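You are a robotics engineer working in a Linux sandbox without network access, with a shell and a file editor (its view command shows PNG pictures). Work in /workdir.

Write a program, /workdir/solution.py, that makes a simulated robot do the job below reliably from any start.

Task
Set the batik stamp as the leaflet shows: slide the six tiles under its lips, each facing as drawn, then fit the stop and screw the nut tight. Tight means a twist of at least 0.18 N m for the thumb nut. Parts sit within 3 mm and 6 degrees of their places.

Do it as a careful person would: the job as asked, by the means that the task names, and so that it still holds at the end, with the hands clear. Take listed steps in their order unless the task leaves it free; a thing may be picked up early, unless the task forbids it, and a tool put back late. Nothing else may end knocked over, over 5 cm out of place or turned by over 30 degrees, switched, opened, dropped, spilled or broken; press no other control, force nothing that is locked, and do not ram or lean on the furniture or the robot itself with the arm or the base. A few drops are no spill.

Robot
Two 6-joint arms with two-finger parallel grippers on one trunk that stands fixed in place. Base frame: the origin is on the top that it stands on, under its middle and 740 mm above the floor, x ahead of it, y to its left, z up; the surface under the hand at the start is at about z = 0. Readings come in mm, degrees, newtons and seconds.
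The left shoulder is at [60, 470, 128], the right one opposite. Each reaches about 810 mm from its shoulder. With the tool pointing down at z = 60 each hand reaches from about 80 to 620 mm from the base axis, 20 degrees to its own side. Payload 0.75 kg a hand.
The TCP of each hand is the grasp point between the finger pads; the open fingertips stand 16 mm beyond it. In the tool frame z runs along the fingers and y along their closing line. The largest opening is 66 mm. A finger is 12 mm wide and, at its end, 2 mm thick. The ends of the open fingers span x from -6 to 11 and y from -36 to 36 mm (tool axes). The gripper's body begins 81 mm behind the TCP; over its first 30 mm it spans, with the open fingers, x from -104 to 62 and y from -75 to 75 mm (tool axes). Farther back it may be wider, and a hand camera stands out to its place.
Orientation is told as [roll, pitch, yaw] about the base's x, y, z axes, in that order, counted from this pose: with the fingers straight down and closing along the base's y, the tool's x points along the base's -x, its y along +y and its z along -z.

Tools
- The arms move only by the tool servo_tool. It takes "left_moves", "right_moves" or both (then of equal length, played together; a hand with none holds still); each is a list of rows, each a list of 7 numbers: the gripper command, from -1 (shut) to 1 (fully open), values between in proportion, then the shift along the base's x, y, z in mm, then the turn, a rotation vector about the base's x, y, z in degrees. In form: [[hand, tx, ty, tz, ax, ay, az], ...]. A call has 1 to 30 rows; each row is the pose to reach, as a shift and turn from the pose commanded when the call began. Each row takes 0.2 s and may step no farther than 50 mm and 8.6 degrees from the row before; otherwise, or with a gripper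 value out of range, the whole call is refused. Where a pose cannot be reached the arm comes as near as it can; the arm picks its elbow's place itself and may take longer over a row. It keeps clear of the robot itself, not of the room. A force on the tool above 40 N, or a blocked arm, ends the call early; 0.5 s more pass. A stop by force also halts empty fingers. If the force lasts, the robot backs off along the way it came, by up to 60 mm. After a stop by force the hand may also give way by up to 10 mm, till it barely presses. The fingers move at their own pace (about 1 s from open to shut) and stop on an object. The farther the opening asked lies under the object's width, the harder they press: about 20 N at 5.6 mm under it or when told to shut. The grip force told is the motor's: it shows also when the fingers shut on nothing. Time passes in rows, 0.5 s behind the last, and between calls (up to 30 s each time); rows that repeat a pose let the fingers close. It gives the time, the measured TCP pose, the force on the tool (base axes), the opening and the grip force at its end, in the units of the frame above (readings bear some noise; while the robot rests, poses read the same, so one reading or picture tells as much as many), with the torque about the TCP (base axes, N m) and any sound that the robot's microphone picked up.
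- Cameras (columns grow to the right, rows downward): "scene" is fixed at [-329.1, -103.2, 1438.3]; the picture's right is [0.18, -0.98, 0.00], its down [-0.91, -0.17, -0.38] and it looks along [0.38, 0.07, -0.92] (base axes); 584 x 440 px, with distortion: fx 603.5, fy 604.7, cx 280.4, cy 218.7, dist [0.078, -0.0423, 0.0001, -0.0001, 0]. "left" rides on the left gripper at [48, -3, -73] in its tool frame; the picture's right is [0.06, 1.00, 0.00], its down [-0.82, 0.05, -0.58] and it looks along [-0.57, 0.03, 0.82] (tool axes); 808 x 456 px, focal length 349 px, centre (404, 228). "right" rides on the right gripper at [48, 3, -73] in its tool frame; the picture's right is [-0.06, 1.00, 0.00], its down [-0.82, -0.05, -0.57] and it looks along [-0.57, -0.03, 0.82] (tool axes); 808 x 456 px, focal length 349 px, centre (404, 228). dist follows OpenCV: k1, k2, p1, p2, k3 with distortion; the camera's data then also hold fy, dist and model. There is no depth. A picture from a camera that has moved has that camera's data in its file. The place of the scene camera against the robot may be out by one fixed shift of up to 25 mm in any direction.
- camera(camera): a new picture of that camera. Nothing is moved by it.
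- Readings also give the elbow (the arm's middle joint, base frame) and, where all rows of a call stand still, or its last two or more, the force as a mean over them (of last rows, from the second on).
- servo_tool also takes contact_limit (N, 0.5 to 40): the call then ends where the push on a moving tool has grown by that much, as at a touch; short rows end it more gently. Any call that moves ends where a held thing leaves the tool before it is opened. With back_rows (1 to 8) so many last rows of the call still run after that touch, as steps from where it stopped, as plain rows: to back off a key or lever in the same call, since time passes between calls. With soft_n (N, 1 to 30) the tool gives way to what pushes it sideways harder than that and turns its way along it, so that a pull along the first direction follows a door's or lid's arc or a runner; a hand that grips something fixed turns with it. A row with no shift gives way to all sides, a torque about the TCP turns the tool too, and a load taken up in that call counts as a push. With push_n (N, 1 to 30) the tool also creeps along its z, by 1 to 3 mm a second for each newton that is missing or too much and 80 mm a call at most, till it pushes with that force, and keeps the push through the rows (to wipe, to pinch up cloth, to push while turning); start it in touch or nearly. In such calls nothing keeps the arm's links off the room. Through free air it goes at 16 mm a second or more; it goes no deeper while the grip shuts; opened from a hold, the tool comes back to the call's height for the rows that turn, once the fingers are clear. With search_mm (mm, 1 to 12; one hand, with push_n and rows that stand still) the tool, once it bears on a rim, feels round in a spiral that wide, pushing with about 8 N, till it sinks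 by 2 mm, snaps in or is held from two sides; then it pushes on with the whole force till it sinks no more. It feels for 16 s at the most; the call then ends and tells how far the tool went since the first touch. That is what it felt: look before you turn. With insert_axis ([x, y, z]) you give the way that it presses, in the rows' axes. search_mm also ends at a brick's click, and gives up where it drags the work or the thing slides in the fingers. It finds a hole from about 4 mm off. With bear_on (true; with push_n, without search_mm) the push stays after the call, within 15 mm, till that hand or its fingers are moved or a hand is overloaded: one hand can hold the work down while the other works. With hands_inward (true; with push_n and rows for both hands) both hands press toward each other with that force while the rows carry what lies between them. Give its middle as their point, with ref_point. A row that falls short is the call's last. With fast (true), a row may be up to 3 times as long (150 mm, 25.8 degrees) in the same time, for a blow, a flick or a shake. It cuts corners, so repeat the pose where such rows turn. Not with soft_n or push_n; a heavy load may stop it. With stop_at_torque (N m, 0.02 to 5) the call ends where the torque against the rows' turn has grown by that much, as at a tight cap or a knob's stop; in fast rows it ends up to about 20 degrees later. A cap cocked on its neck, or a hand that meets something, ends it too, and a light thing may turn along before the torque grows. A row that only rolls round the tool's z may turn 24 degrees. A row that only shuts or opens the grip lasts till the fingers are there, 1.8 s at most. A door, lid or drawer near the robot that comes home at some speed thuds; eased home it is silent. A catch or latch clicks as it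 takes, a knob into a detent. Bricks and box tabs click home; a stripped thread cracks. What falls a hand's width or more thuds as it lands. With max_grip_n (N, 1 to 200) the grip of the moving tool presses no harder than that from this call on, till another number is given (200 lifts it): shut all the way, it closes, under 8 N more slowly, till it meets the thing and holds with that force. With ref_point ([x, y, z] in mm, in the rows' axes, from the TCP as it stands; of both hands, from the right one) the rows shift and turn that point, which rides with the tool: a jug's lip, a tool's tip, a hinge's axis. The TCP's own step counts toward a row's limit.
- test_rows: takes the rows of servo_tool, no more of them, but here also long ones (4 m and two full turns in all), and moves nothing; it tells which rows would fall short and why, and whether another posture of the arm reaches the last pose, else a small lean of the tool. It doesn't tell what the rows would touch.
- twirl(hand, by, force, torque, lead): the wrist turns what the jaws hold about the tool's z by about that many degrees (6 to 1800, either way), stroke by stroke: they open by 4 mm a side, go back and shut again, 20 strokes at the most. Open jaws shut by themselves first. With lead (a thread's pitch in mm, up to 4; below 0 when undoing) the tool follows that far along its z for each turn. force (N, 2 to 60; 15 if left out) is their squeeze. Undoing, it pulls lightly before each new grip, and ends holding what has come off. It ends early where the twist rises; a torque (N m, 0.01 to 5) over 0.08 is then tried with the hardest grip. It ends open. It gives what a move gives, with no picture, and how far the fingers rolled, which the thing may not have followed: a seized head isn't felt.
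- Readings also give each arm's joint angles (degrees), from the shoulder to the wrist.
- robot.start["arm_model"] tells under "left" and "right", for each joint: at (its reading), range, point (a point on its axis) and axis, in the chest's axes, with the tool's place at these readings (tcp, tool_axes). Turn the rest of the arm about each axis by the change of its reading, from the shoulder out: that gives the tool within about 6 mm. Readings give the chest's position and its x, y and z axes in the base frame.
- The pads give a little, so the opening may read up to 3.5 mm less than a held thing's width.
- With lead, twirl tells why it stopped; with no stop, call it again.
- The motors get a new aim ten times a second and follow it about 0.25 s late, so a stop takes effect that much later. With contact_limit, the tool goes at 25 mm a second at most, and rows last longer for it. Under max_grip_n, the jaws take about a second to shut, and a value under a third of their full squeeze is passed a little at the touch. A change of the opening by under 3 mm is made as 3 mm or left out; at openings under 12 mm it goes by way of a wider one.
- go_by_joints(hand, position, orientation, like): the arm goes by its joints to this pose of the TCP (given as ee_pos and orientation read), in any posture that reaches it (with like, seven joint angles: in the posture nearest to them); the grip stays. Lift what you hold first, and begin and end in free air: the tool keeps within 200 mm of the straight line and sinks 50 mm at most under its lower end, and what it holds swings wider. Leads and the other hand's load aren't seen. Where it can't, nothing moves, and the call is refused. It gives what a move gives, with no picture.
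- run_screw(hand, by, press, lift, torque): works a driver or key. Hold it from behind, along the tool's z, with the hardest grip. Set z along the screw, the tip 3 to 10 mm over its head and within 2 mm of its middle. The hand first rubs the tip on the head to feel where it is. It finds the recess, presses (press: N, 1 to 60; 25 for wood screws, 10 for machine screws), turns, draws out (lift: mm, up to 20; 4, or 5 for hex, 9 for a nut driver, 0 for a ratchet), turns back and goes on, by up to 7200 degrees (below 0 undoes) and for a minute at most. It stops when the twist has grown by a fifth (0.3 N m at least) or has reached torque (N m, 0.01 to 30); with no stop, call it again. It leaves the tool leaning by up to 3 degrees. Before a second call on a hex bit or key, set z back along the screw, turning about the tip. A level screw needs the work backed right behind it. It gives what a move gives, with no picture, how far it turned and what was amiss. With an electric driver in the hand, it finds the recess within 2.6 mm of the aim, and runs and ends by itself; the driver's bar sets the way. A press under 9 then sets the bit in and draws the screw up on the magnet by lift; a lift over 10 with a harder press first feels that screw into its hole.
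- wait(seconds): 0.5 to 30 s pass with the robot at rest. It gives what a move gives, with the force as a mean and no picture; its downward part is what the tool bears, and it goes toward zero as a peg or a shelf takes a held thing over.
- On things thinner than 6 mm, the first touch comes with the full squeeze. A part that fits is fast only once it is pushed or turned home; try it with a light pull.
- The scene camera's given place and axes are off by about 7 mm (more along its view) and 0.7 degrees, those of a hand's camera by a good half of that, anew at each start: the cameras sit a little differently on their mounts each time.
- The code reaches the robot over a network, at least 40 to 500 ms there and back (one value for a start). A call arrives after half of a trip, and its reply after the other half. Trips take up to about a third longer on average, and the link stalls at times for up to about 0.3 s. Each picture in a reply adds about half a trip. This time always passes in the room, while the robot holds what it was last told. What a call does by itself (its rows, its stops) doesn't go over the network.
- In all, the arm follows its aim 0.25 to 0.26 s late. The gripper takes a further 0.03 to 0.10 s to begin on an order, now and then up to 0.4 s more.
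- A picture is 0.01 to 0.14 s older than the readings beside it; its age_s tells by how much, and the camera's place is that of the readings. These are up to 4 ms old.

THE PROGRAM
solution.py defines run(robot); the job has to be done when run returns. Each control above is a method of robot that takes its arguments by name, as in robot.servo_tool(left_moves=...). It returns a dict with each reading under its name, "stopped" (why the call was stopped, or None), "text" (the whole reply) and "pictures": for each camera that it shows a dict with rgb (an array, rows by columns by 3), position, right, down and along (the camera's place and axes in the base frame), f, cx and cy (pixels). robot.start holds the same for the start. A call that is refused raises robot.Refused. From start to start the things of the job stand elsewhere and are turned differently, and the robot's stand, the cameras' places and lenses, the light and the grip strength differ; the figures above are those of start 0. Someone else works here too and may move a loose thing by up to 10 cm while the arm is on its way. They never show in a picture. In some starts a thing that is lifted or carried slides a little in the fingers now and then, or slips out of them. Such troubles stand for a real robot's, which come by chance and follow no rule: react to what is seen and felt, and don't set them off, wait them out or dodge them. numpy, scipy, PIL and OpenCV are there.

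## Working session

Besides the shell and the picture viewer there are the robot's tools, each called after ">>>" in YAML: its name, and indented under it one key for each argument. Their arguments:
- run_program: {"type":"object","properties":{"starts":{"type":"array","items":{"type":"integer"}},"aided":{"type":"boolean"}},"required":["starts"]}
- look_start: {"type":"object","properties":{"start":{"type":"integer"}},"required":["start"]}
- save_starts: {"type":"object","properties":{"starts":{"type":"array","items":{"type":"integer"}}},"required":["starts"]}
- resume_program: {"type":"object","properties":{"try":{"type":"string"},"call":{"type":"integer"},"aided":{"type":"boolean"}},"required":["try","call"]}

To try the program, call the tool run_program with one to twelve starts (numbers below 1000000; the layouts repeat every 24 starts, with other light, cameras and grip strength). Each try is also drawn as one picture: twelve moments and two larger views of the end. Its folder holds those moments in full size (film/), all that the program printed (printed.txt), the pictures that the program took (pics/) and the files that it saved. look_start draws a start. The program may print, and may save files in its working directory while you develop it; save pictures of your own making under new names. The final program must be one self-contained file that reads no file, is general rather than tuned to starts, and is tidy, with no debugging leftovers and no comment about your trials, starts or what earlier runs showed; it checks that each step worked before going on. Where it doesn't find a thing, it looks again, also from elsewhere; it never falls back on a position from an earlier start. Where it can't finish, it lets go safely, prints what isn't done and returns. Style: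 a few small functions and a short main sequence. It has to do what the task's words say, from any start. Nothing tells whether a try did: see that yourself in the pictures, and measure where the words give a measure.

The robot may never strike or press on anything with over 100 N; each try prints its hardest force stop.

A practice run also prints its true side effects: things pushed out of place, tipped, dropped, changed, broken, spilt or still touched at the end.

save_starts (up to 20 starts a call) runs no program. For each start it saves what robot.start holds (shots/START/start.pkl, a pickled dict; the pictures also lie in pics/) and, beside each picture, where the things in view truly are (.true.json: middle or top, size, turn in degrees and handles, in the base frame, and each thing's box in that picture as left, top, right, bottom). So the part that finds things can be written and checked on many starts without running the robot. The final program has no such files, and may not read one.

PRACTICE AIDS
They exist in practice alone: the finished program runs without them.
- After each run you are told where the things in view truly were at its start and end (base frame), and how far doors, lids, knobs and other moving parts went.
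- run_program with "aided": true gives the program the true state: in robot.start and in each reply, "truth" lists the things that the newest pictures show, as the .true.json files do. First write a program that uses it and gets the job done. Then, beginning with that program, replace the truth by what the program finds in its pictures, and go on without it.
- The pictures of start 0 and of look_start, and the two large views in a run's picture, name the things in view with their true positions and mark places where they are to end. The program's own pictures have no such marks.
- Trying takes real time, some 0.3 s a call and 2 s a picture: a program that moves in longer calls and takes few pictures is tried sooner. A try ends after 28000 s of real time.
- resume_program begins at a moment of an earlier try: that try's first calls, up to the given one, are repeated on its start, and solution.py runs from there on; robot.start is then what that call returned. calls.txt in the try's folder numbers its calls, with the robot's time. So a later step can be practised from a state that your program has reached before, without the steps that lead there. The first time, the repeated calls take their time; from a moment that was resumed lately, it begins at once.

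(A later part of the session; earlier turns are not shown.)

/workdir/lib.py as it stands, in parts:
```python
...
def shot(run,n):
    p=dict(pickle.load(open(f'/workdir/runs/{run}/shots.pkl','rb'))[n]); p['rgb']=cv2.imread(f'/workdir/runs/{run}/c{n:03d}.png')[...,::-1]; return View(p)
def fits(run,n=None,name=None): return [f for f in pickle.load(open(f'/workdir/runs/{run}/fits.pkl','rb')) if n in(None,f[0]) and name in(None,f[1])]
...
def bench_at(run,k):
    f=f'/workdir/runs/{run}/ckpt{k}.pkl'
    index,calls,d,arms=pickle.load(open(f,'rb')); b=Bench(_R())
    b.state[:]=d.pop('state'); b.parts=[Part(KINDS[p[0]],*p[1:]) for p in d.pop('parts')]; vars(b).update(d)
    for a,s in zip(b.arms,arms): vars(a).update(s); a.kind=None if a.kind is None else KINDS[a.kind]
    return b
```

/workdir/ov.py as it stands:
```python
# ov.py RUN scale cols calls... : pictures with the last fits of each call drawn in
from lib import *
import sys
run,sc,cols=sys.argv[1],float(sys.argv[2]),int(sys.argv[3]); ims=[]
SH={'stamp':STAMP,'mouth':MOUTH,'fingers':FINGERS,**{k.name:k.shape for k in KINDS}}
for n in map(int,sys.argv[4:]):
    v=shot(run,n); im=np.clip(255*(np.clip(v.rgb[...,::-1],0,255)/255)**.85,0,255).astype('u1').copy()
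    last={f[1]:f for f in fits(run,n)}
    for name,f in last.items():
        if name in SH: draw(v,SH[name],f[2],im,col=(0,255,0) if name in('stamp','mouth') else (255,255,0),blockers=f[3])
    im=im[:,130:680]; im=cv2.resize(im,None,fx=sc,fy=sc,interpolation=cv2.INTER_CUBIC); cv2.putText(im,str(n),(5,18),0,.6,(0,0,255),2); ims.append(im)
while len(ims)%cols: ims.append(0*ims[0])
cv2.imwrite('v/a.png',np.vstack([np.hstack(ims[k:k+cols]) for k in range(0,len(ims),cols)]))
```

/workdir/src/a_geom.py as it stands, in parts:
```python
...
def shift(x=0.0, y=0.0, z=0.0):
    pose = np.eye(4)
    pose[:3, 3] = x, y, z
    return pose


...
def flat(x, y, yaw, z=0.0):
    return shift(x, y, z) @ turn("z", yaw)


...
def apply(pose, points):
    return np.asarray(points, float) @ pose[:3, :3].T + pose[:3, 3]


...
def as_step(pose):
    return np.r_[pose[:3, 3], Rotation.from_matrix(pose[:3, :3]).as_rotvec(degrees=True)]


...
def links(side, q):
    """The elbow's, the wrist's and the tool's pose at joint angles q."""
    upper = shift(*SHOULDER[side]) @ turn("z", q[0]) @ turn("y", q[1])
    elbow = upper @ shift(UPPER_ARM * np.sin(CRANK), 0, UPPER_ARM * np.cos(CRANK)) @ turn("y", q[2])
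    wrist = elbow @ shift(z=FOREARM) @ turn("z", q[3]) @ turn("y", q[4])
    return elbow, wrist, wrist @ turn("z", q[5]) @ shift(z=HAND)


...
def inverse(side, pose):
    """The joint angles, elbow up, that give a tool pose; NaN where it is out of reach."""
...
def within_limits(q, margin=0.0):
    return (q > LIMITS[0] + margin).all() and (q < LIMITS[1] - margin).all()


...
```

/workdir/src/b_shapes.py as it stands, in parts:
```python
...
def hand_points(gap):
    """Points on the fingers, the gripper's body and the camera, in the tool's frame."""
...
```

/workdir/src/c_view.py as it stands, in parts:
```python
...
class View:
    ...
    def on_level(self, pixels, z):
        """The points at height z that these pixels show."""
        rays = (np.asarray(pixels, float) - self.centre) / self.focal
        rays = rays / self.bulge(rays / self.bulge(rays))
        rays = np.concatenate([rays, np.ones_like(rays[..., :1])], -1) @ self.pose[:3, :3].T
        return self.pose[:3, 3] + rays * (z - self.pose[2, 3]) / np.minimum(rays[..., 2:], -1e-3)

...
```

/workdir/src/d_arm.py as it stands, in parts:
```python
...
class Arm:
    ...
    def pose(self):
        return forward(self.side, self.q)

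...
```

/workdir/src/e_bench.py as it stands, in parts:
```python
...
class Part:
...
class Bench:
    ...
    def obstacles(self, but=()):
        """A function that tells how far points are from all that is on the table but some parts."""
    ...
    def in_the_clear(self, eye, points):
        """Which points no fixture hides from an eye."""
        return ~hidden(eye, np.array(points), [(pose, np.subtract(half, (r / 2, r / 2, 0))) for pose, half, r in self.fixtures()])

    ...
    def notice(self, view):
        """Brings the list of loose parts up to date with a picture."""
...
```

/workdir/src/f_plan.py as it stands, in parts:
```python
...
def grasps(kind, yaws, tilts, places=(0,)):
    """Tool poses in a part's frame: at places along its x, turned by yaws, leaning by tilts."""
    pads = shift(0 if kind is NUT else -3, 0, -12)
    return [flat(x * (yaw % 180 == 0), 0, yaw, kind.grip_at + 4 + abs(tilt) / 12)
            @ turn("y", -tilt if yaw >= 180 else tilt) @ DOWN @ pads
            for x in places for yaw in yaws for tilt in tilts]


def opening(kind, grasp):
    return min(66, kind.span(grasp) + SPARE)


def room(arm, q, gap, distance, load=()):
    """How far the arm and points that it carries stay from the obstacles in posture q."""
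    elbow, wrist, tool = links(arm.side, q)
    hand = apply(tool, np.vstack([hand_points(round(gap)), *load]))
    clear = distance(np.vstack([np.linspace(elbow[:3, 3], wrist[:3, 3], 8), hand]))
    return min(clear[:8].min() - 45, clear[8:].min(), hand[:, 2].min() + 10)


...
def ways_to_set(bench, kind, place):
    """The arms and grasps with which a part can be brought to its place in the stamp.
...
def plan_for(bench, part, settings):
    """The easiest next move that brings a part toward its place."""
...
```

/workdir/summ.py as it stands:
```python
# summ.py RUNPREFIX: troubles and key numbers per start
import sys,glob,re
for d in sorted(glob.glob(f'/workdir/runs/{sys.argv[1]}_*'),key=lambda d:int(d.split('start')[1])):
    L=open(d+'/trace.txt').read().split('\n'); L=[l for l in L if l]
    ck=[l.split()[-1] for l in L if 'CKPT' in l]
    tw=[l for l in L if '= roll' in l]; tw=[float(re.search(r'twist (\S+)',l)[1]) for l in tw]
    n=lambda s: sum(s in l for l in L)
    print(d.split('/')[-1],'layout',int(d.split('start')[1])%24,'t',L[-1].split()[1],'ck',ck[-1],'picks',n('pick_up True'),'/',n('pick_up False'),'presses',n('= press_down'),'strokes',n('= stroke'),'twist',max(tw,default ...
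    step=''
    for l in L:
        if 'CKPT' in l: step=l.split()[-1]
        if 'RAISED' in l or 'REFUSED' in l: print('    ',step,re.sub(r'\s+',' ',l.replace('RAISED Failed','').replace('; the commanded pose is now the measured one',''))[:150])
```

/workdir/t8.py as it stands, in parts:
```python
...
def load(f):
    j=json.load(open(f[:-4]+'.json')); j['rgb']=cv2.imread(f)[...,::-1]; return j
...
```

View /workdir/v/a.png

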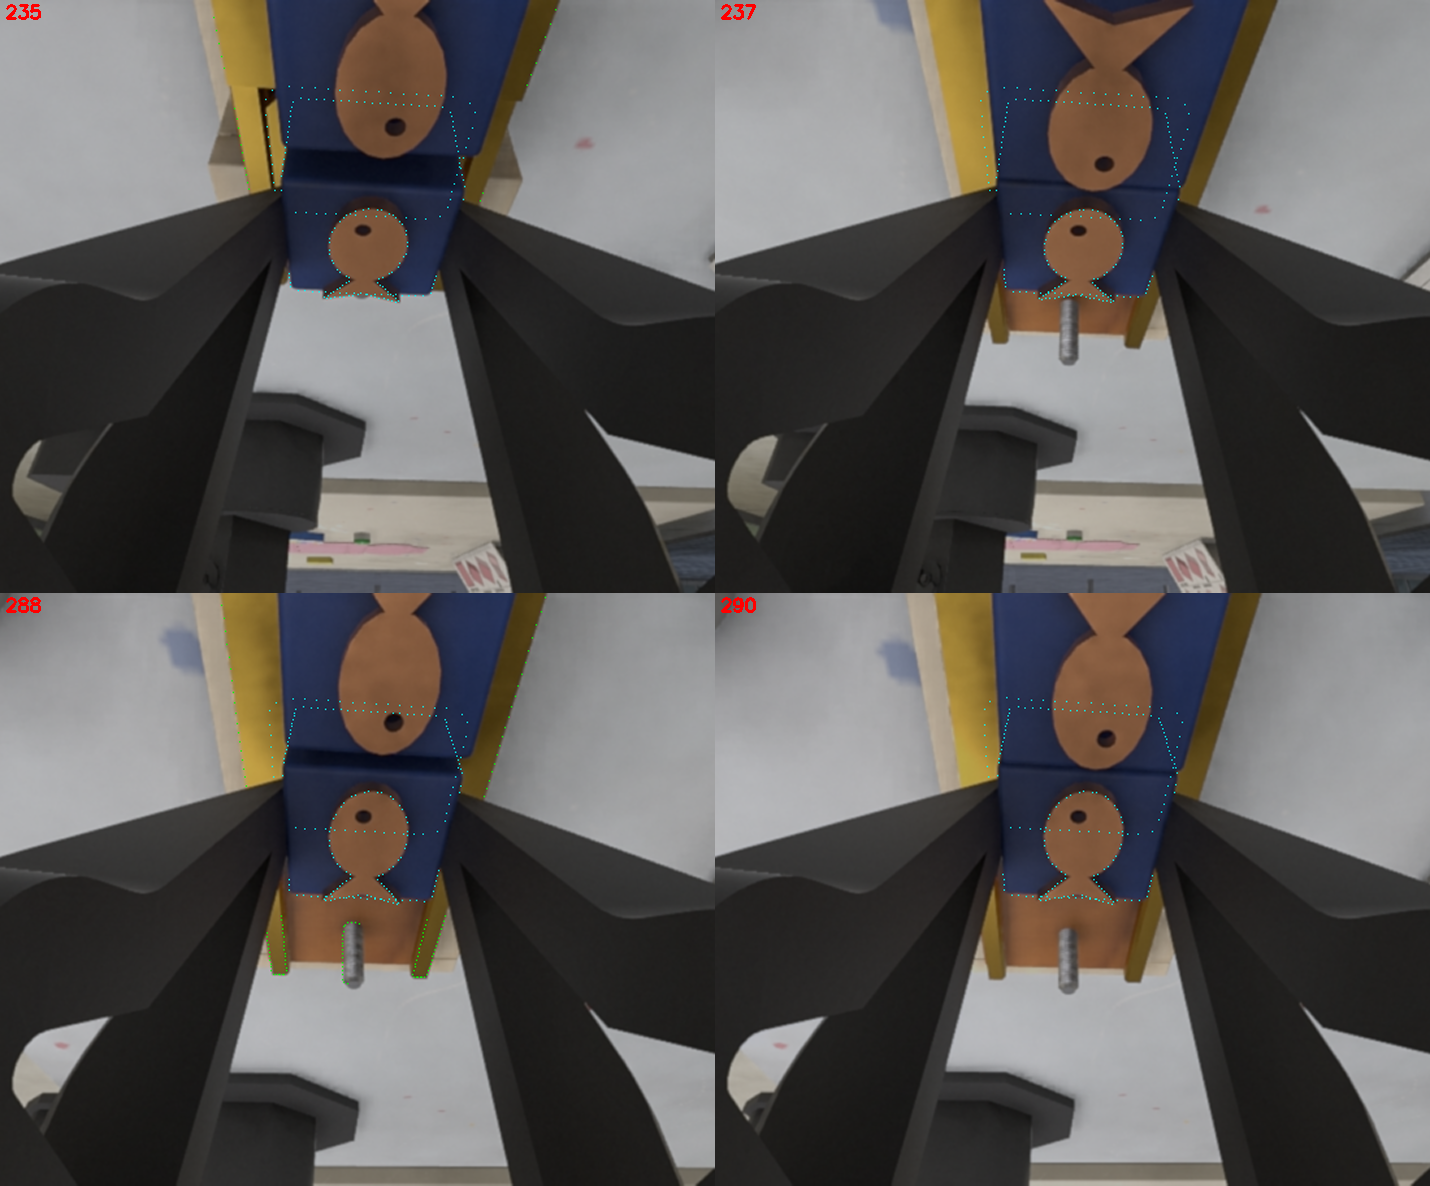

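```bash
cd /workdir && cat > t16.py <<'E'
from lib import *
import sys
b=bench_at('018_start83',5)
print(b.state, [(p.kind.name,p.pose[:2,3].round()) for p in b.parts], as_step(b.leaflet))
part=Part(FLOWER,flat(128,170.6,58.3)); b.add(part)
distance=b.obstacles(but=[part])
for arm in b.arms:
  for yaw in range(0,360,90):
    for tilt in TILTS:
        g=grasps(FLOWER,(yaw,),(tilt,))[0]
        low=inverse(arm.side,part.pose@g); high=inverse(arm.side,shift(z=HOVER)@part.pose@g)
        if not within_limits(low,6) or not within_limits(high,4): print(arm.side,yaw,tilt,'limits',low.round()); continue
        out=[]
        for q in (low,(low+high)/2,high):
            elbow,wrist,tool=links(arm.side,q); P=hand_points(round(opening(FLOWER,g))); d=distance(apply(tool,P)); out.append((round(room(arm,q,opening(FLOWER,g),distance),1),P[d.argmin()].round().tolist()))
        print(arm.side,yaw,tilt,out)
E
OMP_NUM_THREADS=1 python t16.py; python summ.py 018 | grep -A9 start78; grep -n "" runs/018_start78/trace.txt | grep "= find\|= plan_for" | cut -c1-170 | head -40; cat sim.py
```

```text
[  0.39   0.20  -0.02  -0.13   0.51   1.15  -0.20  -0.09   0.28   0.06   0.40  -1.96 138.49   0.37 -89.99] [('shoot tile', array([264.00,  -9.00])), ('stop', array([ 272.00, -225.00])), ('nut', array([   1.00, -312.00])), ('nut', array([ 111.00,  156.00]))] [403.82  19.91   0.00  -0.00  -0.00 -92.00]
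left 0 0 [(np.float64(0.0), [20.0, -40.0, -20.0]), (np.float64(2.0), [16.0, -37.0, -10.0]), (np.float64(8.9), [12.0, -34.0, 0.0])]
left 0 10 [(np.float64(0.0), [24.0, -44.0, -30.0]), (np.float64(5.3), [16.0, -37.0, -10.0]), (np.float64(11.7), [12.0, -34.0, 0.0])]
left 0 -10 [(np.float64(0.0), [16.0, -37.0, -10.0]), (np.float64(0.0), [16.0, -37.0, -10.0]), (np.float64(7.0), [12.0, -34.0, 0.0])]
left 0 20 [(np.float64(5.5), [24.0, -44.0, -30.0]), (np.float64(8.7), [16.0, -37.0, -10.0]), (np.float64(13.2), [10.0, -29.0, 8.0])]
left 0 -20 [(np.float64(0.0), [16.0, -37.0, -10.0]), (np.float64(0.0), [16.0, -37.0, -10.0]), (np.float64(5.3), [12.0, -34.0, 0.0])]
left 0 32 [(np.float64(12.2), [9.0, -24.0, 16.0]), (np.float64(12.8), [9.0, -24.0, 16.0]), (np.float64(14.2), [9.0, -24.0, 16.0])]
left 0 -32 [(np.float64(0.0), [16.0, -37.0, -10.0]), (np.float64(0.0), [16.0, -37.0, -10.0]), (np.float64(3.7), [12.0, -34.0, 0.0])]
left 90 0 [(np.float64(0.0), [16.0, 37.0, -10.0]), (np.float64(0.0), [12.0, 34.0, 0.0]), (np.float64(4.0), [12.0, 34.0, 0.0])]
left 90 10 [(np.float64(0.0), [16.0, 37.0, -10.0]), (np.float64(0.0), [16.0, 37.0, -10.0]), (np.float64(5.0), [10.0, 29.0, 8.0])]
left 90 -10 [(np.float64(0.0), [12.0, 34.0, 0.0]), (np.float64(0.0), [12.0, 34.0, 0.0]), (np.float64(3.1), [12.0, 34.0, 0.0])]
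left 90 20 [(np.float64(0.0), [16.0, 37.0, -10.0]), (np.float64(0.0), [16.0, 37.0, -10.0]), (np.float64(5.6), [10.0, 29.0, 8.0])]
left 90 -20 [(np.float64(0.0), [12.0, 34.0, 0.0]), (np.float64(0.0), [12.0, 34.0, 0.0]), (np.float64(1.9), [12.0, 34.0, 0.0])]
left 90 32 [(np.float64(0.0), [24.0, 44.0, -30.0]), (np.float64(1.0), [16.0, 37.0, -10.0]), (np.float64(6.6), [10.0, 29.0, 8.0])]
left 90 -32 [(np.float64(0.0), [12.0, 34.0, 0.0]), (np.float64(0.0), [12.0, 34.0, 0.0]), (np.float64(0.1), [12.0, 34.0, 0.0])]
left 180 0 [(np.float64(0.0), [-14.0, 40.0, -20.0]), (np.float64(1.4), [-11.0, 37.0, -10.0]), (np.float64(8.2), [-7.0, 34.0, 0.0])]
left 180 10 [(np.float64(0.0), [-18.0, 44.0, -30.0]), (np.float64(4.7), [-11.0, 37.0, -10.0]), (np.float64(11.1), [-7.0, 34.0, 0.0])]
left 180 -10 [(np.float64(0.0), [-11.0, 37.0, -10.0]), (np.float64(0.0), [-11.0, 37.0, -10.0]), (np.float64(6.2), [-7.0, 34.0, 0.0])]
left 180 20 [(np.float64(5.3), [-18.0, 44.0, -30.0]), (np.float64(8.1), [-11.0, 37.0, -10.0]), (np.float64(13.2), [-4.0, 29.0, 8.0])]
left 180 -20 [(np.float64(0.0), [-11.0, 37.0, -10.0]), (np.float64(0.0), [-11.0, 37.0, -10.0]), (np.float64(4.4), [-7.0, 34.0, 0.0])]
left 180 32 [(np.float64(12.9), [-2.0, 24.0, 16.0]), (np.float64(12.4), [-11.0, 37.0, -10.0]), (np.float64(14.5), [-4.0, 29.0, 8.0])]
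left 180 -32 [(np.float64(0.0), [-11.0, 37.0, -10.0]), (np.float64(0.0), [-11.0, 37.0, -10.0]), (np.float64(0.0), [-115.0, -25.0, -135.0])]
left 270 0 [(np.float64(0.0), [-7.0, -34.0, 0.0]), (np.float64(0.0), [-7.0, -34.0, 0.0]), (np.float64(4.0), [-7.0, -34.0, 0.0])]
left 270 10 [(np.float64(0.0), [-11.0, -37.0, -10.0]), (np.float64(0.0), [-7.0, -34.0, 0.0]), (np.float64(5.0), [-4.0, -29.0, 8.0])]
left 270 -10 [(np.float64(0.0), [-7.0, -34.0, 0.0]), (np.float64(0.0), [-7.0, -34.0, 0.0]), (np.float64(2.9), [-7.0, -34.0, 0.0])]
left 270 20 [(np.float64(0.0), [-11.0, -37.0, -10.0]), (np.float64(0.0), [-11.0, -37.0, -10.0]), (np.float64(5.6), [-4.0, -29.0, 8.0])]
left 270 -20 [(np.float64(0.0), [-7.0, -34.0, 0.0]), (np.float64(0.0), [-7.0, -34.0, 0.0]), (np.float64(1.5), [-7.0, -34.0, 0.0])]
left 270 32 [(np.float64(0.0), [-14.0, -40.0, -20.0]), (np.float64(0.7), [-11.0, -37.0, -10.0]), (np.float64(6.6), [-4.0, -29.0, 8.0])]
left 270 -32 [(np.float64(0.0), [-7.0, -34.0, 0.0]), (np.float64(0.0), [-7.0, -34.0, 0.0]), (np.float64(0.0), [-7.0, -34.0, 0.0])]
right 0 0 limits [ nan  nan  nan  nan  nan  nan]
right 0 10 limits [ nan  nan  nan  nan  nan  nan]
right 0 -10 limits [ nan  nan  nan  nan  nan  nan]
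right 0 20 limits [ nan  nan  nan  nan  nan  nan]
right 0 -20 [(np.float64(0.0), [16.0, -37.0, -10.0]), (np.float64(0.0), [16.0, -37.0, -10.0]), (np.float64(5.3), [12.0, -34.0, 0.0])]
right 0 32 limits [ nan  nan  nan  nan  nan  nan]
right 0 -32 [(np.float64(0.0), [16.0, -37.0, -10.0]), (np.float64(0.0), [16.0, -37.0, -10.0]), (np.float64(3.7), [12.0, -34.0, 0.0])]
right 90 0 limits [ nan  nan  nan  nan  nan  nan]
right 90 10 limits [ nan  nan  nan  nan  nan  nan]
right 90 -10 limits [ nan  nan  nan  nan  nan  nan]
right 90 20 limits [ nan  nan  nan  nan  nan  nan]
right 90 -20 limits [ nan  nan  nan  nan  nan  nan]
right 90 32 limits [ nan  nan  nan  nan  nan  nan]
right 90 -32 limits [ nan  nan  nan  nan  nan  nan]
right 180 0 limits [ nan  nan  nan  nan  nan  nan]
right 180 10 limits [ nan  nan  nan  nan  nan  nan]
right 180 -10 limits [ nan  nan  nan  nan  nan  nan]
right 180 20 limits [ nan  nan  nan  nan  nan  nan]
right 180 -20 [(np.float64(0.0), [-11.0, 37.0, -10.0]), (np.float64(0.0), [-11.0, 37.0, -10.0]), (np.float64(4.4), [-7.0, 34.0, 0.0])]
right 180 32 limits [ nan  nan  nan  nan  nan  nan]
right 180 -32 [(np.float64(0.0), [-11.0, 37.0, -10.0]), (np.float64(0.0), [-11.0, 37.0, -10.0]), (np.float64(0.0), [-115.0, -25.0, -135.0])]
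right 270 0 limits [ nan  nan  nan  nan  nan  nan]
right 270 10 limits [ nan  nan  nan  nan  nan  nan]
right 270 -10 limits [ nan  nan  nan  nan  nan  nan]
right 270 20 limits [ nan  nan  nan  nan  nan  nan]
right 270 -20 limits [ nan  nan  nan  nan  nan  nan]
right 270 32 limits [ nan  nan  nan  nan  nan  nan]
right 270 -32 limits [ nan  nan  nan  nan  nan  nan]
018_start78 layout 6 t 973 ck 8 picks 11 / 3 presses 12 strokes 8 twist 0.33 | ok
     1  39 72 set_tile ("the shoot tile can't be grasped")
     4 182 331 set_tile ("the fish tile can't be grasped")
     4 188 339 set_tile ("the fish tile can't be grasped")
     4 194 345 set_tile ("the fish tile can't be grasped")
     4 200 353 set_tile ("the fish tile can't be grasped")
     4 206 360 set_tile ("the fish tile can't be grasped")
     4 212 367 set_tile ("the fish tile can't be grasped")
018_start79 layout 7 t 894 ck 8 picks 10 / 0 presses 14 strokes 8 twist 0.34 | ok
018_start80 layout 8 t 896 ck 8 picks 10 / 1 presses 10 strokes 9 twist 0.43 | ok
34: 39    72   = find <shoot tile [211.1  -3.1   1.1] -35>
35: 39    72   = plan_for <None gNone to None False inf>
44: 45    79   = find <shoot tile [211.1  -2.4   0.8] -35>
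45: 45    79   = plan_for <right g[   1.3   -0.0   30.0 -177.3    0.0   31.3] to [83.0  0.0 67.0  0.0  0.0  0.0] True 65>
54: 52    97   = find <shoot tile [217.2  -5.1   3.5] -36>
55: 52    97   = plan_for <right g[  -0.9    0.0   29.2 -179.3    0.0   15.7] to [83.0  0.0 67.0  0.0  0.0  0.0] True 33>
65: 62   124   = find <shoot tile [218.2  -4.8   3.1] -36>
66: 62   124   = plan_for <right g[   5.0    0.0   28.1   -0.0 -170.0   -0.0] to [83.0  0.0 67.0  0.0  0.0  0.0] True 55>
76: 72   150   = find <shoot tile [219.4  -4.8   2.5] -36>
77: 72   150   = plan_for <left g[   5.0    0.0   28.1   -0.0 -170.0   -0.0] to [ 260.0    0.0    0.0   -0.0   -0.0 -105.0] False 65>
102: 89   181   = find <shoot tile [262.4  -2.8  -0.9] -105>
103: 89   181   = plan_for <right g[  -3.0    0.0   28.0 -180.0    0.0    0.0] to [83.0  0.0 67.0  0.0  0.0  0.0] True 1>
155:114   225   = find <flower tile [ 190.9 -404.9   -1.8] 65>
156:114   225   = plan_for <right g[   6.9    0.0   27.9   -0.0 -160.0   -0.0] to [ 83.0   0.0  67.0   0.0   0.0 180.0] True 42>
212:137   260   = find <fish tile [ 109.2 -306.0   -2.1] 43>
213:137   260   = plan_for <right g[   5.0    0.0   28.1   -0.0 -170.0   -0.0] to [83.0  0.0 67.0  0.0  0.0  0.0] True 55>
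306:182   331   = find <fish tile [116.4 118.6  -0.6] -105>
307:182   331   = plan_for <None gNone to None False inf>
316:188   339   = find <fish tile [116.4 119.2   0.1] -105>
317:188   339   = plan_for <None gNone to None False inf>
326:194   345   = find <fish tile [116.4 119.0  -0.1] -105>
327:194   345   = plan_for <None gNone to None False inf>
336:200   353   = find <fish tile [116.1 119.1  -0.0] -105>
337:200   353   = plan_for <None gNone to None False inf>
346:206   360   = find <fish tile [116.5 118.9  -0.0] -105>
347:206   360   = plan_for <None gNone to None False inf>
356:212   367   = find <fish tile [116.2 119.0   0.1] -105>
357:212   367   = plan_for <None gNone to None False inf>
366:218   374   = find <fish tile [116.2 119.1   0.2] -105>
367:218   374   = plan_for <left g[ -5.0   0.0  28.1 179.3  -0.0  15.7] to [260.0   0.0   0.0   0.0   0.0  75.0] False 74>
393:238   415   = find <fish tile [261.2  -0.6  -0.1] 75>
394:238   415   = plan_for <right g[  3.0   0.0  28.0   0.0 180.0   0.0] to [ 83.0   0.0  67.0   0.0   0.0 180.0] True 22>
449:266   467   = find <flower tile [199.5 142.5  -1.2] 70>
450:266   467   = plan_for <left g[   1.3   -0.0   30.0 -177.3    0.0   31.3] to [ 83.0   0.0  67.0   0.0   0.0 180.0] True 58>
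642:356   593   = find <shoot tile [235.3 219.7  -1.2] 7>
643:356   593   = plan_for <left g[ -0.0  -3.0  28.0 127.3 127.3  -0.0] to [260.0   0.0   0.0   0.0   0.0  45.0] False 59>
665:370   616   = find <shoot tile [262.6   2.0   1.2] 45>
666:370   616   = plan_for <right g[  3.0   0.0  28.0   0.0 180.0   0.0] to [ 83.0   0.0  67.0   0.0   0.0 180.0] True 22>
728:398   662   = find <stop [  22.5 -314.9   -2.0] 158>
729:398   662   = plan_for <right g[  13.3   -0.0   22.0 -177.3    0.0   31.3] to [93.0  0.0 67.0  0.0  0.0  0.0] True 31>
# offline planner test on the true layouts
from lib import *
import time,sys
L=pickle.load(open('layouts.pkl','rb')); K={k.name.split()[0]:k for k in KINDS}
def mk(n):
    class R: start=pickle.load(open(f'shots/{n}/start.pkl','rb'))
    b=Bench(R); b.state[12:]=[x for x in L[n] if x[0]=='stamp'][0][1:]; b.leaflet=flat(*[x for x in L[n] if x[0]=='leaflet'][0][1:])
    for k,*p in L[n]:
        if k in K: b.add(Part(K[k],flat(*p)))
    for a in b.arms: a.read=a.aloft(0)
    return b
def desc(p):
    g=p.grasp; return f"{p.arm.side[0]}{'' if p.final else '>(%d,%d)'%tuple(p.goal[:2,3])}"+(f't{np.degrees(np.arccos(-g[2,2])):.0f}' if g[2,2]>-.999 else '')+f':{p.effort:.0f}'
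def test(n,rng=None,routes=False):
    b=mk(n); o=[]; t0=time.time()
    if rng is not None:
        for p in b.parts: p.pose=p.pose@turn('z',rng.uniform(0,360))
    for kind,place in [(k,flat(ENTRY,0,y,FLOOR)) for k,y in DESIGN]+[(STOP,shift(STUD-HOLE,0,FLOOR)),(NUT,shift(STUD,0,THREAD_TOP))]:
        st=ways_to_set(b,kind,place); s=kind.name[:2]+' '
        if easiest(st) is NO_PLAN: o.append(s+'NOSET'); continue
        part=min([p for p in b.parts if p.kind is kind],key=lambda p:p.apart(SHOULDER[easiest(st).arm.side]))
        for _ in range(4):
            p=plan_for(b,part,st)
            if p.effort==np.inf: s+='FAIL'; break
            s+=desc(p)+' '
            if routes:
                a=p.arm; a.jaw=opening(kind,p.grasp)/33-1; a.gap=kind.width
                for tgt,hold in((shift(z=HOVER)@part.pose@p.grasp,0),(shift(z=HOVER if not p.final else 33)@(b.stamp if p.final else np.eye(4))@p.goal@p.grasp,1)):
                    if hold: b.parts.remove(part); a.kind,a.held,a.jaw=kind,inv(p.grasp),-1
                    r=route(b,a,a.posture(tgt)); d=b.obstacles()
                    c=min(room(a,q,a.gap,d) for u,w in zip([a.q,*r],r) for q in between(a.side,u,w,20)); z=max(forward(a.side,q)[2,3] for q in r)
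                    s+=f'[{c:.0f},z{z:.0f}]'; a.read=r[-1]
                b.parts.append(part); a.kind=a.held=None
            if p.final and kind is NUT:
                a=p.arm; a.read=a.posture(b.stamp@shift(z=-5)@p.goal@p.grasp); s+=f' roll {a.q[5]:.0f} in {free_roll(b,a,-1):.0f}..{free_roll(b,a,1):.0f}'
            if p.final: break
            part.pose=p.goal
        b.parts.remove(part); b.tiles_set+=kind not in(STOP,NUT); o.append(s)
    print(n,f'{time.time()-t0:.0f}s','| '.join(o),flush=True)
if __name__=='__main__':
    for n in (map(int,sys.argv[2:]) if sys.argv[2:] else range(24)): test(n,routes=sys.argv[1]=='r')
```

```bash
cd /workdir && cat > t16.py <<'E'
from lib import *
import sys
for run,k,call,part in (('018_start83',5,371,Part(FLOWER,flat(128,170.6,58.3))),('018_start78',4,182,Part(FISH,flat(116.4,118.6,-105))),('018_start78',1,39,Part(SHOOT,flat(211.1,-3.1,-35)))):
    b=bench_at(run,k); v=shot(run,call); v.pose=fits(run,call)[-1][4]
    b.notice(v); b.add(part)
    print(b.state[12:], [(p.kind.name,p.pose[:2,3].round().tolist()) for p in b.parts], as_step(b.leaflet))
    st=ways_to_set(b,part.kind,flat(ENTRY,0,0,FLOOR))
    p=plan_for(b,part,st); print(p.effort,p.arm and p.arm.side)
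E
OMP_NUM_THREADS=1 python t16.py; python ov.py 018_start83 1.3 2 371; cp v/a.png v/b.png;  python ov.py 018_start78 1.3 2 39 182; python -c "
import cv2,numpy as np
cv2.imwrite('v/a.png',np.vstack([cv2.imread('v/b.png'),cv2.imread('v/a.png')]))"
```

```text
[138.49   0.37 -89.99] [('shoot tile', [264.0, -9.0]), ('stop', [272.0, -225.0]), ('nut', [1.0, -312.0]), ('nut', [154.0, 150.0]), ('flower tile', [128.0, 171.0])] [403.82  19.91   0.00  -0.00  -0.00 -92.00]
inf None
[144.65 -50.69 -91.27] [('stop', [24.0, -316.0]), ('nut', [42.0, -29.0]), ('shoot tile', [235.0, 210.0]), ('nut', [83.0, -215.0]), ('nut', [94.0, -36.0]), ('nut', [151.0, 110.0]), ('flower tile', [200.0, 142.0]), ('fish tile', [116.0, 119.0])] [ 421.37 -130.63    0.00   -0.00   -0.00  -90.00]
inf None
[141.37 -50.63 -90.69] [('fish tile', [115.0, 119.0]), ('flower tile', [193.0, -399.0]), ('fish tile', [108.0, -308.0]), ('nut', [82.0, -215.0]), ('stop', [24.0, -316.0]), ('nut', [43.0, 24.0]), ('nut', [191.0, -30.0]), ('flower tile', [190.0, 142.0]), ('shoot tile', [230.0, 222.0]), ('shoot tile', [211.0, -3.0])] [ 421.37 -130.63    0.00   -0.00   -0.00  -90.00]
inf None
```

View /workdir/v/a.png

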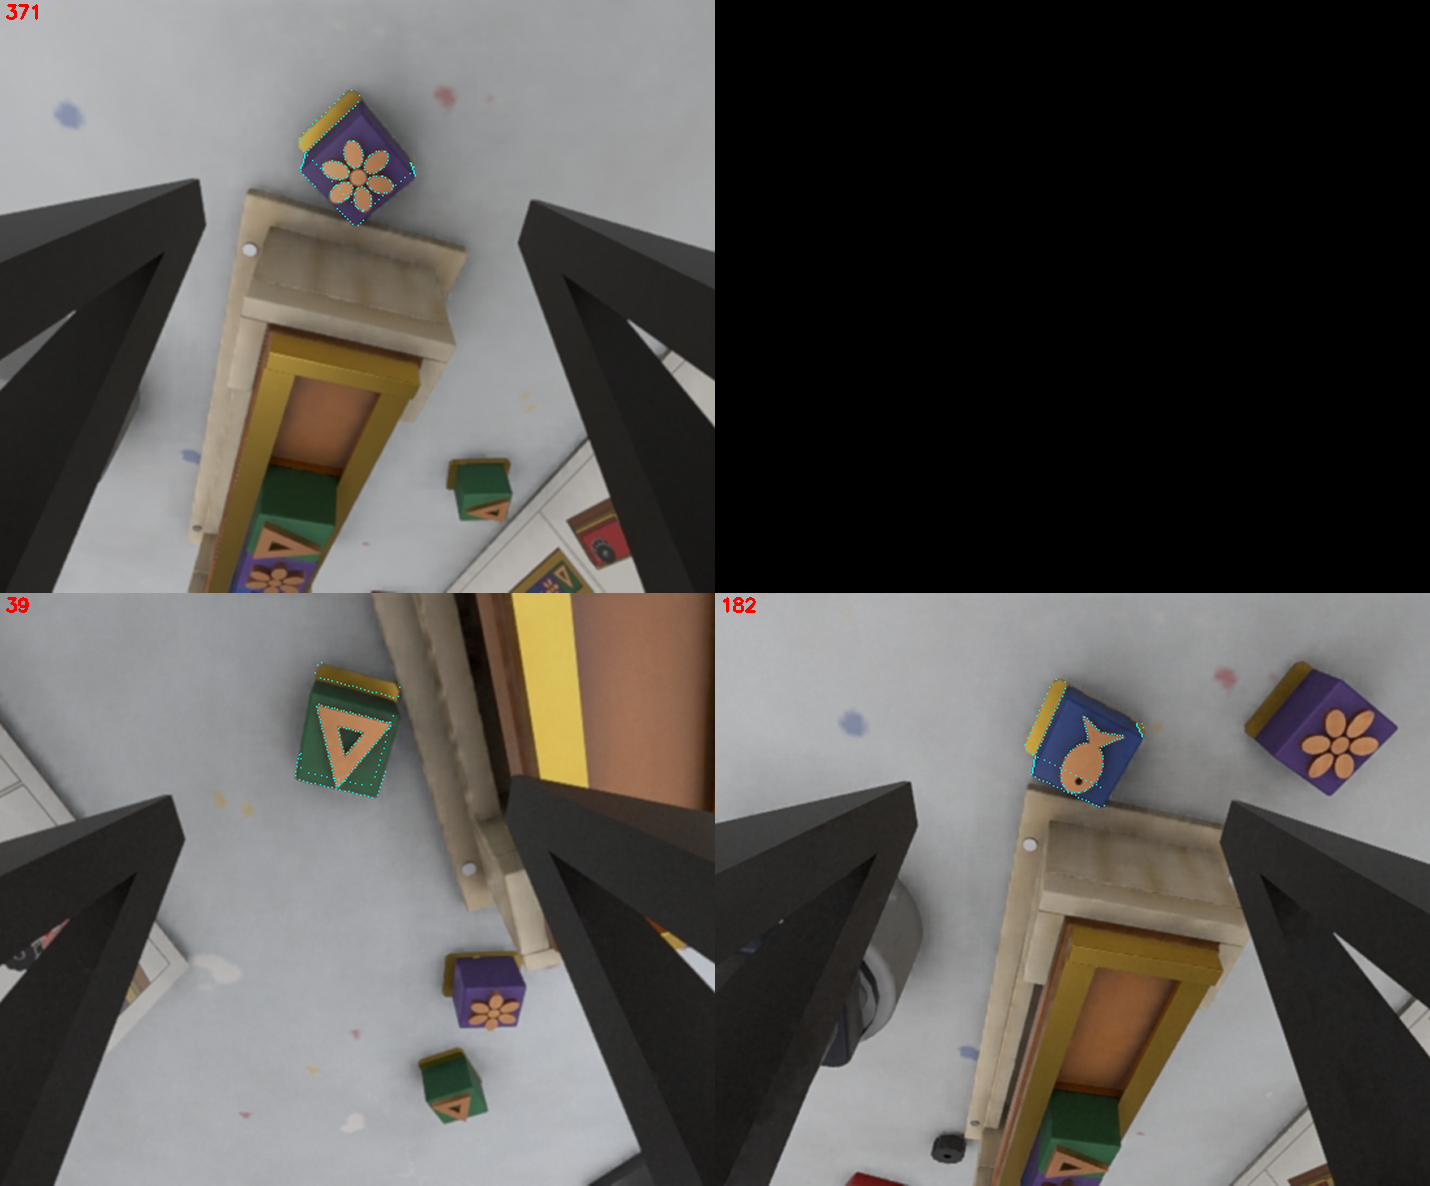

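```bash
cd /workdir && sed -n 44,103p runs/018_start78/trace.txt | grep -v "fit " | cut -c1-190; python summ.py 018 | grep -A4 "start74\|start72"; cat > t17.py <<'E'
from lib import *
L=pickle.load(open('layouts.pkl','rb')); rows=[]
for s in range(72,84):
    run=f'018_start{s}'; S=pickle.load(open(f'runs/{run}/shots.pkl','rb'))
    b=bench_at(run,1); nut=np.array([x for x in L[s%24] if x[0]=='nut'][0][1:3])
    try: last=pickle.load(open(f'runs/{run}/ckpt8.pkl','rb'))[1]
    except: last=9999
    close={f[0] for f in fits(run,None,'mouth')}
    for n in S:
        if n>last or n in close or 'fy' in S[n]: continue
        v=shot(run,n); arm=min(b.arms,key=lambda a:not within_limits(inverse(a.side,v.pose@inv(a.told_mount)),0) )
        cands=[(a,inverse(a.side,v.pose@inv(a.told_mount))) for a in b.arms]
        side=open(f'runs/{run}/calls.txt').read()
        f=fits(run,n)
        if f: v.pose=f[-1][4]
        for o in cv2.findContours(v.black,cv2.RETR_EXTERNAL,cv2.CHAIN_APPROX_NONE)[0]:
            c,sides,_=cv2.minAreaRect(o); spot=v.on_level(c,7.8); depth=apply(inv(v.pose),spot)[2]; sd=(np.array(sides)+1)*depth/v.focal[0]/26
            if 0<depth<720 and sd.min()>.55 and .8<sd.max()<2.2 and -120<spot[0]<620 and abs(spot[1])<590 and b.in_the_clear(v.pose[:3,3],[spot])[0]:
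                m=np.zeros_like(v.black); cv2.drawContours(m,[o],0,1,-1); ringm=cv2.dilate(m,np.ones((9,9),'u1'))-cv2.dilate(m,np.ones((5,5),'u1'))
                fill=cv2.contourArea(o)/max(1,sides[0]*sides[1]); val=np.median(v.value[m>0]); rv=np.median(v.value[ringm>0]); rs=np.median(v.sat[ringm>0])
                rows.append((s,n,norm(spot[:2]-nut),depth,sd.min(),sd.max(),fill,val,rv,rs,val/rv,*c,*spot[:2]))
pickle.dump(rows,open('v/nuts.pkl','wb'))
R=np.array(rows); T=R[:,2]<35
print(T.sum(),(~T).sum())
for name,i in zip('depth smin smax fill val ring ringsat ratio'.split(),range(3,11)):
    print(name,np.percentile(R[T,i],[0,2,10,50,90,98,100]),np.percentile(R[~T,i],[0,2,10,50,90,98,100]))
E
OMP_NUM_THREADS=1 python t17.py
```

```text
 45    79   = find <shoot tile [211.1  -2.4   0.8] -35>
 45    79   = plan_for <right g[   1.3   -0.0   30.0 -177.3    0.0   31.3] to [83.0  0.0 67.0  0.0  0.0  0.0] True 65>
 46    84    move 2 [ 4.67 -2.97  9.04  0.72 -7.27  2.09] short [-0.21 -1.32  1.54  0.55 -1.98 -0.24] play [0.19 0.62 0.15 0.28 0.15 0.12]
 47    84    = measure <shoot tile [209.0  -2.6  -1.0] -35>
 47    84   = pick_up False
 49    91    move 2 [-39.49 -62.04  22.79 -20.41  39.63  86.20] short [ 1.08  1.40 -0.16 -0.37  1.87  0.60] play [0.19 0.62 0.15 0.28 0.15 0.12]
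 51    97    move 2 [  0.00  46.60 -17.71  -0.00 -28.89   0.00] short [ 1.15  0.76 -2.32 -0.01  1.02  0.06] play [0.20 0.24 0.12 0.06 0.28 0.23]
 52    97    = measure <shoot tile [217.2  -5.1   3.5] -36>
 52    97   = find <shoot tile [217.2  -5.1   3.5] -36>
 52    97   = plan_for <right g[  -0.9    0.0   29.2 -179.3    0.0   15.7] to [83.0  0.0 67.0  0.0  0.0  0.0] True 33>
 54   104    move 2 [ 48.24 -17.53  12.62   0.00   4.91  -0.76] short [-1.32 -0.79  2.76 -0.09 -1.43 -0.62] play [0.20 0.24 0.12 0.06 0.28 0.48]
 56   110    move 2 [ 0.00  1.64  3.29  0.27 -4.84 -0.91] short [-1.20 -0.55 -0.78  0.39 -1.38 -0.83] play [0.19 0.40 0.15 0.40 0.15 0.45]
 57   110    = measure <shoot tile [212.3  -5.2   0.1] -35>
 57   110   = pick_up False
 59   118    move 2 [-38.94 -66.45  28.26  -9.58  36.83  82.87] short [ 1.03  0.16  1.03 -0.14  0.95  0.36] play [0.19 0.40 0.15 0.40 0.15 0.45]
 61   124    move 2 [  0.00  38.03 -10.06  -0.00 -27.96   0.00] short [ 1.49  1.11 -3.28  0.00  1.40  0.21] play [0.20 0.24 0.12 0.06 0.28 0.48]
 62   124    = measure <shoot tile [218.2  -4.8   3.1] -36>
 62   124   = find <shoot tile [218.2  -4.8   3.1] -36>
 62   124   = plan_for <right g[   5.0    0.0   28.1   -0.0 -170.0   -0.0] to [83.0  0.0 67.0  0.0  0.0  0.0] True 55>
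 64   131    move 2 [ 48.45 -27.38  22.27  -0.06   4.29  -0.25] short [-1.41 -1.37  3.15 -0.02 -1.06 -0.58] play [0.20 0.24 0.12 0.07 0.28 0.50]
 66   137    move 2 [  0.00  45.84  -7.81  10.39 -39.89   0.00] short [-1.57  0.67 -2.32  2.01  0.41 -1.55] play [0.19 0.40 0.15 0.40 0.15 0.45]
 67   137    = measure <shoot tile [212.6  -6.1   0.3] -35>
 67   137   = pick_up False
 69   144    move 2 [-38.17 -58.47  15.15  -8.44  43.23 -95.69] short [ 1.06 -0.45  1.81 -1.81 -0.21  1.24] play [0.19 0.40 0.15 0.40 0.15 0.45]
 71   150    move 2 [  0.00  38.24 -10.48   0.00 -27.77   0.00] short [ 1.64  0.93 -2.26  0.08  1.03  0.61] play [0.20 0.24 0.12 0.07 0.28 0.50]
 72   150    = measure <shoot tile [219.4  -4.8   2.5] -36>
 72   150   = find <shoot tile [219.4  -4.8   2.5] -36>
 72   150   = plan_for <left g[   5.0    0.0   28.1   -0.0 -170.0   -0.0] to [ 260.0    0.0    0.0   -0.0   -0.0 -105.0] False 65>
 73   155    move 3 [ 0.00  1.02  4.39  0.01 -5.39  0.51] short [ 0.42  0.44 -0.29 -0.47  0.37  0.07] play [0.20 0.42 0.12 0.07 0.28 0.50]
 74   155    = measure <shoot tile [219.2  -5.5   1.2] -36>
 75   157     move 1 [ 0.00  2.23  0.00  0.00 -0.73  0.00] short [ 0.12  0.43 -0.71 -0.21  0.27  0.20] play [0.20 0.42 0.12 0.07 0.17 0.50]
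 75   157    = settle True [ 1.8  0.4 -0.1 -1.3  0.4  0.2]
 76   159    move 1 [ 0.37  1.03  3.05 -0.82 -5.05  0.61] short [-0.16 -0.07 -0.41 -0.12  0.37 -0.32] play [0.14 0.39 0.12 0.12 0.17 0.37]
 77   160     move 1 [ 0.00  0.00 -0.51 -0.50  0.50  0.00] short [ 0.04  0.01 -0.46 -0.03  0.14  0.07] play [0.14 0.39 0.30 0.13 0.23 0.37]
 78   162     move 1 [ 0.00  0.00 -0.43  0.00  0.00  0.00] short [-0.00 -0.04  0.22  0.05  0.02 -0.04] play [0.14 0.39 0.21 0.13 0.23 0.37]
 78   162    = settle True [-0.9 -1.0 -0.7  0.5  0.0  0.1]
 79   163    = set_gap F[0.0 0.8 0.2] gap 29.0
 79   163    = held_in [-48.3  72.0   1.2  -0.0   0.0  55.1] F[0.0 0.8 0.2] gap 29.0
 80   165    move 1 [ 0.00 -2.29 -4.05  0.05  6.30 -0.65] short [-0.08 -1.07 -0.18 -0.01  0.07  0.22] play [0.14 0.39 0.21 0.13 0.23 0.28]
 80   165   = pick_up True
 80   165   put_down  left [ 260.0    0.0    0.0   -0.0   -0.0 -105.0]
 81   169    move 2 [-0.73  2.87  1.40 11.35 -5.13 68.32] short [-0.27 -0.48  2.58  0.65 -2.55 -0.22] play [0.25 0.39 0.80 0.13 0.23 0.28]
 82   171     move 1 [-0.27  0.39  7.12  0.62 -7.94 -0.65] short [-0.13  0.31  0.65  0.04  0.29 -0.18] play [0.30 0.51 0.80 0.14 0.23 0.35]
 83   173     move 1 [ 0.00  0.00  1.18  0.00 -0.79  0.00] short [-0.03  0.12  0.01 -0.04 -0.21 -0.18] play [0.30 0.51 0.80 0.14 0.31 0.35]
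 83   173    = settle True [-1.5  0.4  1.4  0.3 -0.7 -0.4]
 84   174    let_go left
 86   176     = set_gap F[ 2.1 -2.2 -0.3] gap 44.9
 87   178     move 1 [ 0.00 -2.03 -4.41 -0.04  6.41  0.62] short [-0.04 -1.01  0.41  0.14  0.14 -0.12] play [0.30 0.51 0.80 0.09 0.31 0.31]
 88   181    move 1 [  2.64 -10.85   9.17  -5.34  -6.00 -35.18] short [-0.07  0.69 -0.89 -0.14  0.70  0.30] play [0.30 0.51 0.80 0.09 0.31 0.31]
 89   181    = measure <shoot tile [262.4  -2.8  -0.9] -105>
 89   181   = find <shoot tile [262.4  -2.8  -0.9] -105>
 89   181   = plan_for <right g[  -3.0    0.0   28.0 -180.0    0.0    0.0] to [83.0  0.0 67.0  0.0  0.0  0.0] True 1>
018_start72 layout 0 t 930 ck 8 picks 11 / 0 presses 9 strokes 11 twist 0.34 | ok
     2 103 189 stamp_in ('the stamp was not seen from close by')
018_start73 layout 1 t 738 ck 1 picks 8 / 2 presses 8 strokes 0 twist 0 | NOT DONE
     1  71 145 slide_in ('the right arm did not get there (stopped in row 9 (right hand): the force on the tool passed its limit at 49 N (the readings are fr
     1 127 248 slide_in ('the right arm did not get there (stopped in row 8 (right hand): the force on the tool passed its limit at 43 N (the readings are fr
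--
018_start74 layout 2 t 1250 ck 8 picks 13 / 0 presses 11 strokes 8 twist 0.32 | ok
     4 238 466 pick_up ('the left arm did not get there (it fell short)')
     4 258 516 set_tile ('the left arm did not get there (it fell short)')
     5 334 664 pick_up ('the left arm did not get there (it fell short)')
018_start75 layout 3 t 970 ck 1 picks 9 / 4 presses 12 strokes 0 twist 0 | NOT DONE
113 85
depth [ 118.57  134.93  190.58  359.07  575.13  702.83  710.54] [ 104.79  108.00  121.89  188.93  490.40  663.32  696.16]
smin [ 0.56  0.66  0.86  0.97  1.10  1.16  1.26] [ 0.56  0.56  0.63  0.90  1.10  1.46  1.89]
smax [ 0.91  0.92  0.97  1.07  1.25  1.43  1.54] [ 0.80  0.86  0.97  1.40  2.03  2.17  2.18]
fill [ 0.72  0.74  0.77  0.82  0.87  0.91  0.94] [ 0.20  0.23  0.32  0.55  0.83  0.89  0.93]
val [ 32.90  38.06  39.93  47.65  66.31  68.67  73.33] [  9.94  21.23  26.83  72.91  81.33  84.80  88.55]
ring [ 108.37  116.77  123.58  134.12  150.34  155.04  165.17] [  21.28   44.17   86.19  100.42  147.52  200.11  205.67]
ringsat [ 0.00  0.01  0.01  0.02  0.05  0.07  0.10] [ 0.01  0.01  0.01  0.06  0.29  0.32  0.45]
ratio [ 0.25  0.26  0.28  0.35  0.50  0.55  0.55] [ 0.14  0.15  0.18  0.74  0.90  0.99  1.09]
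```

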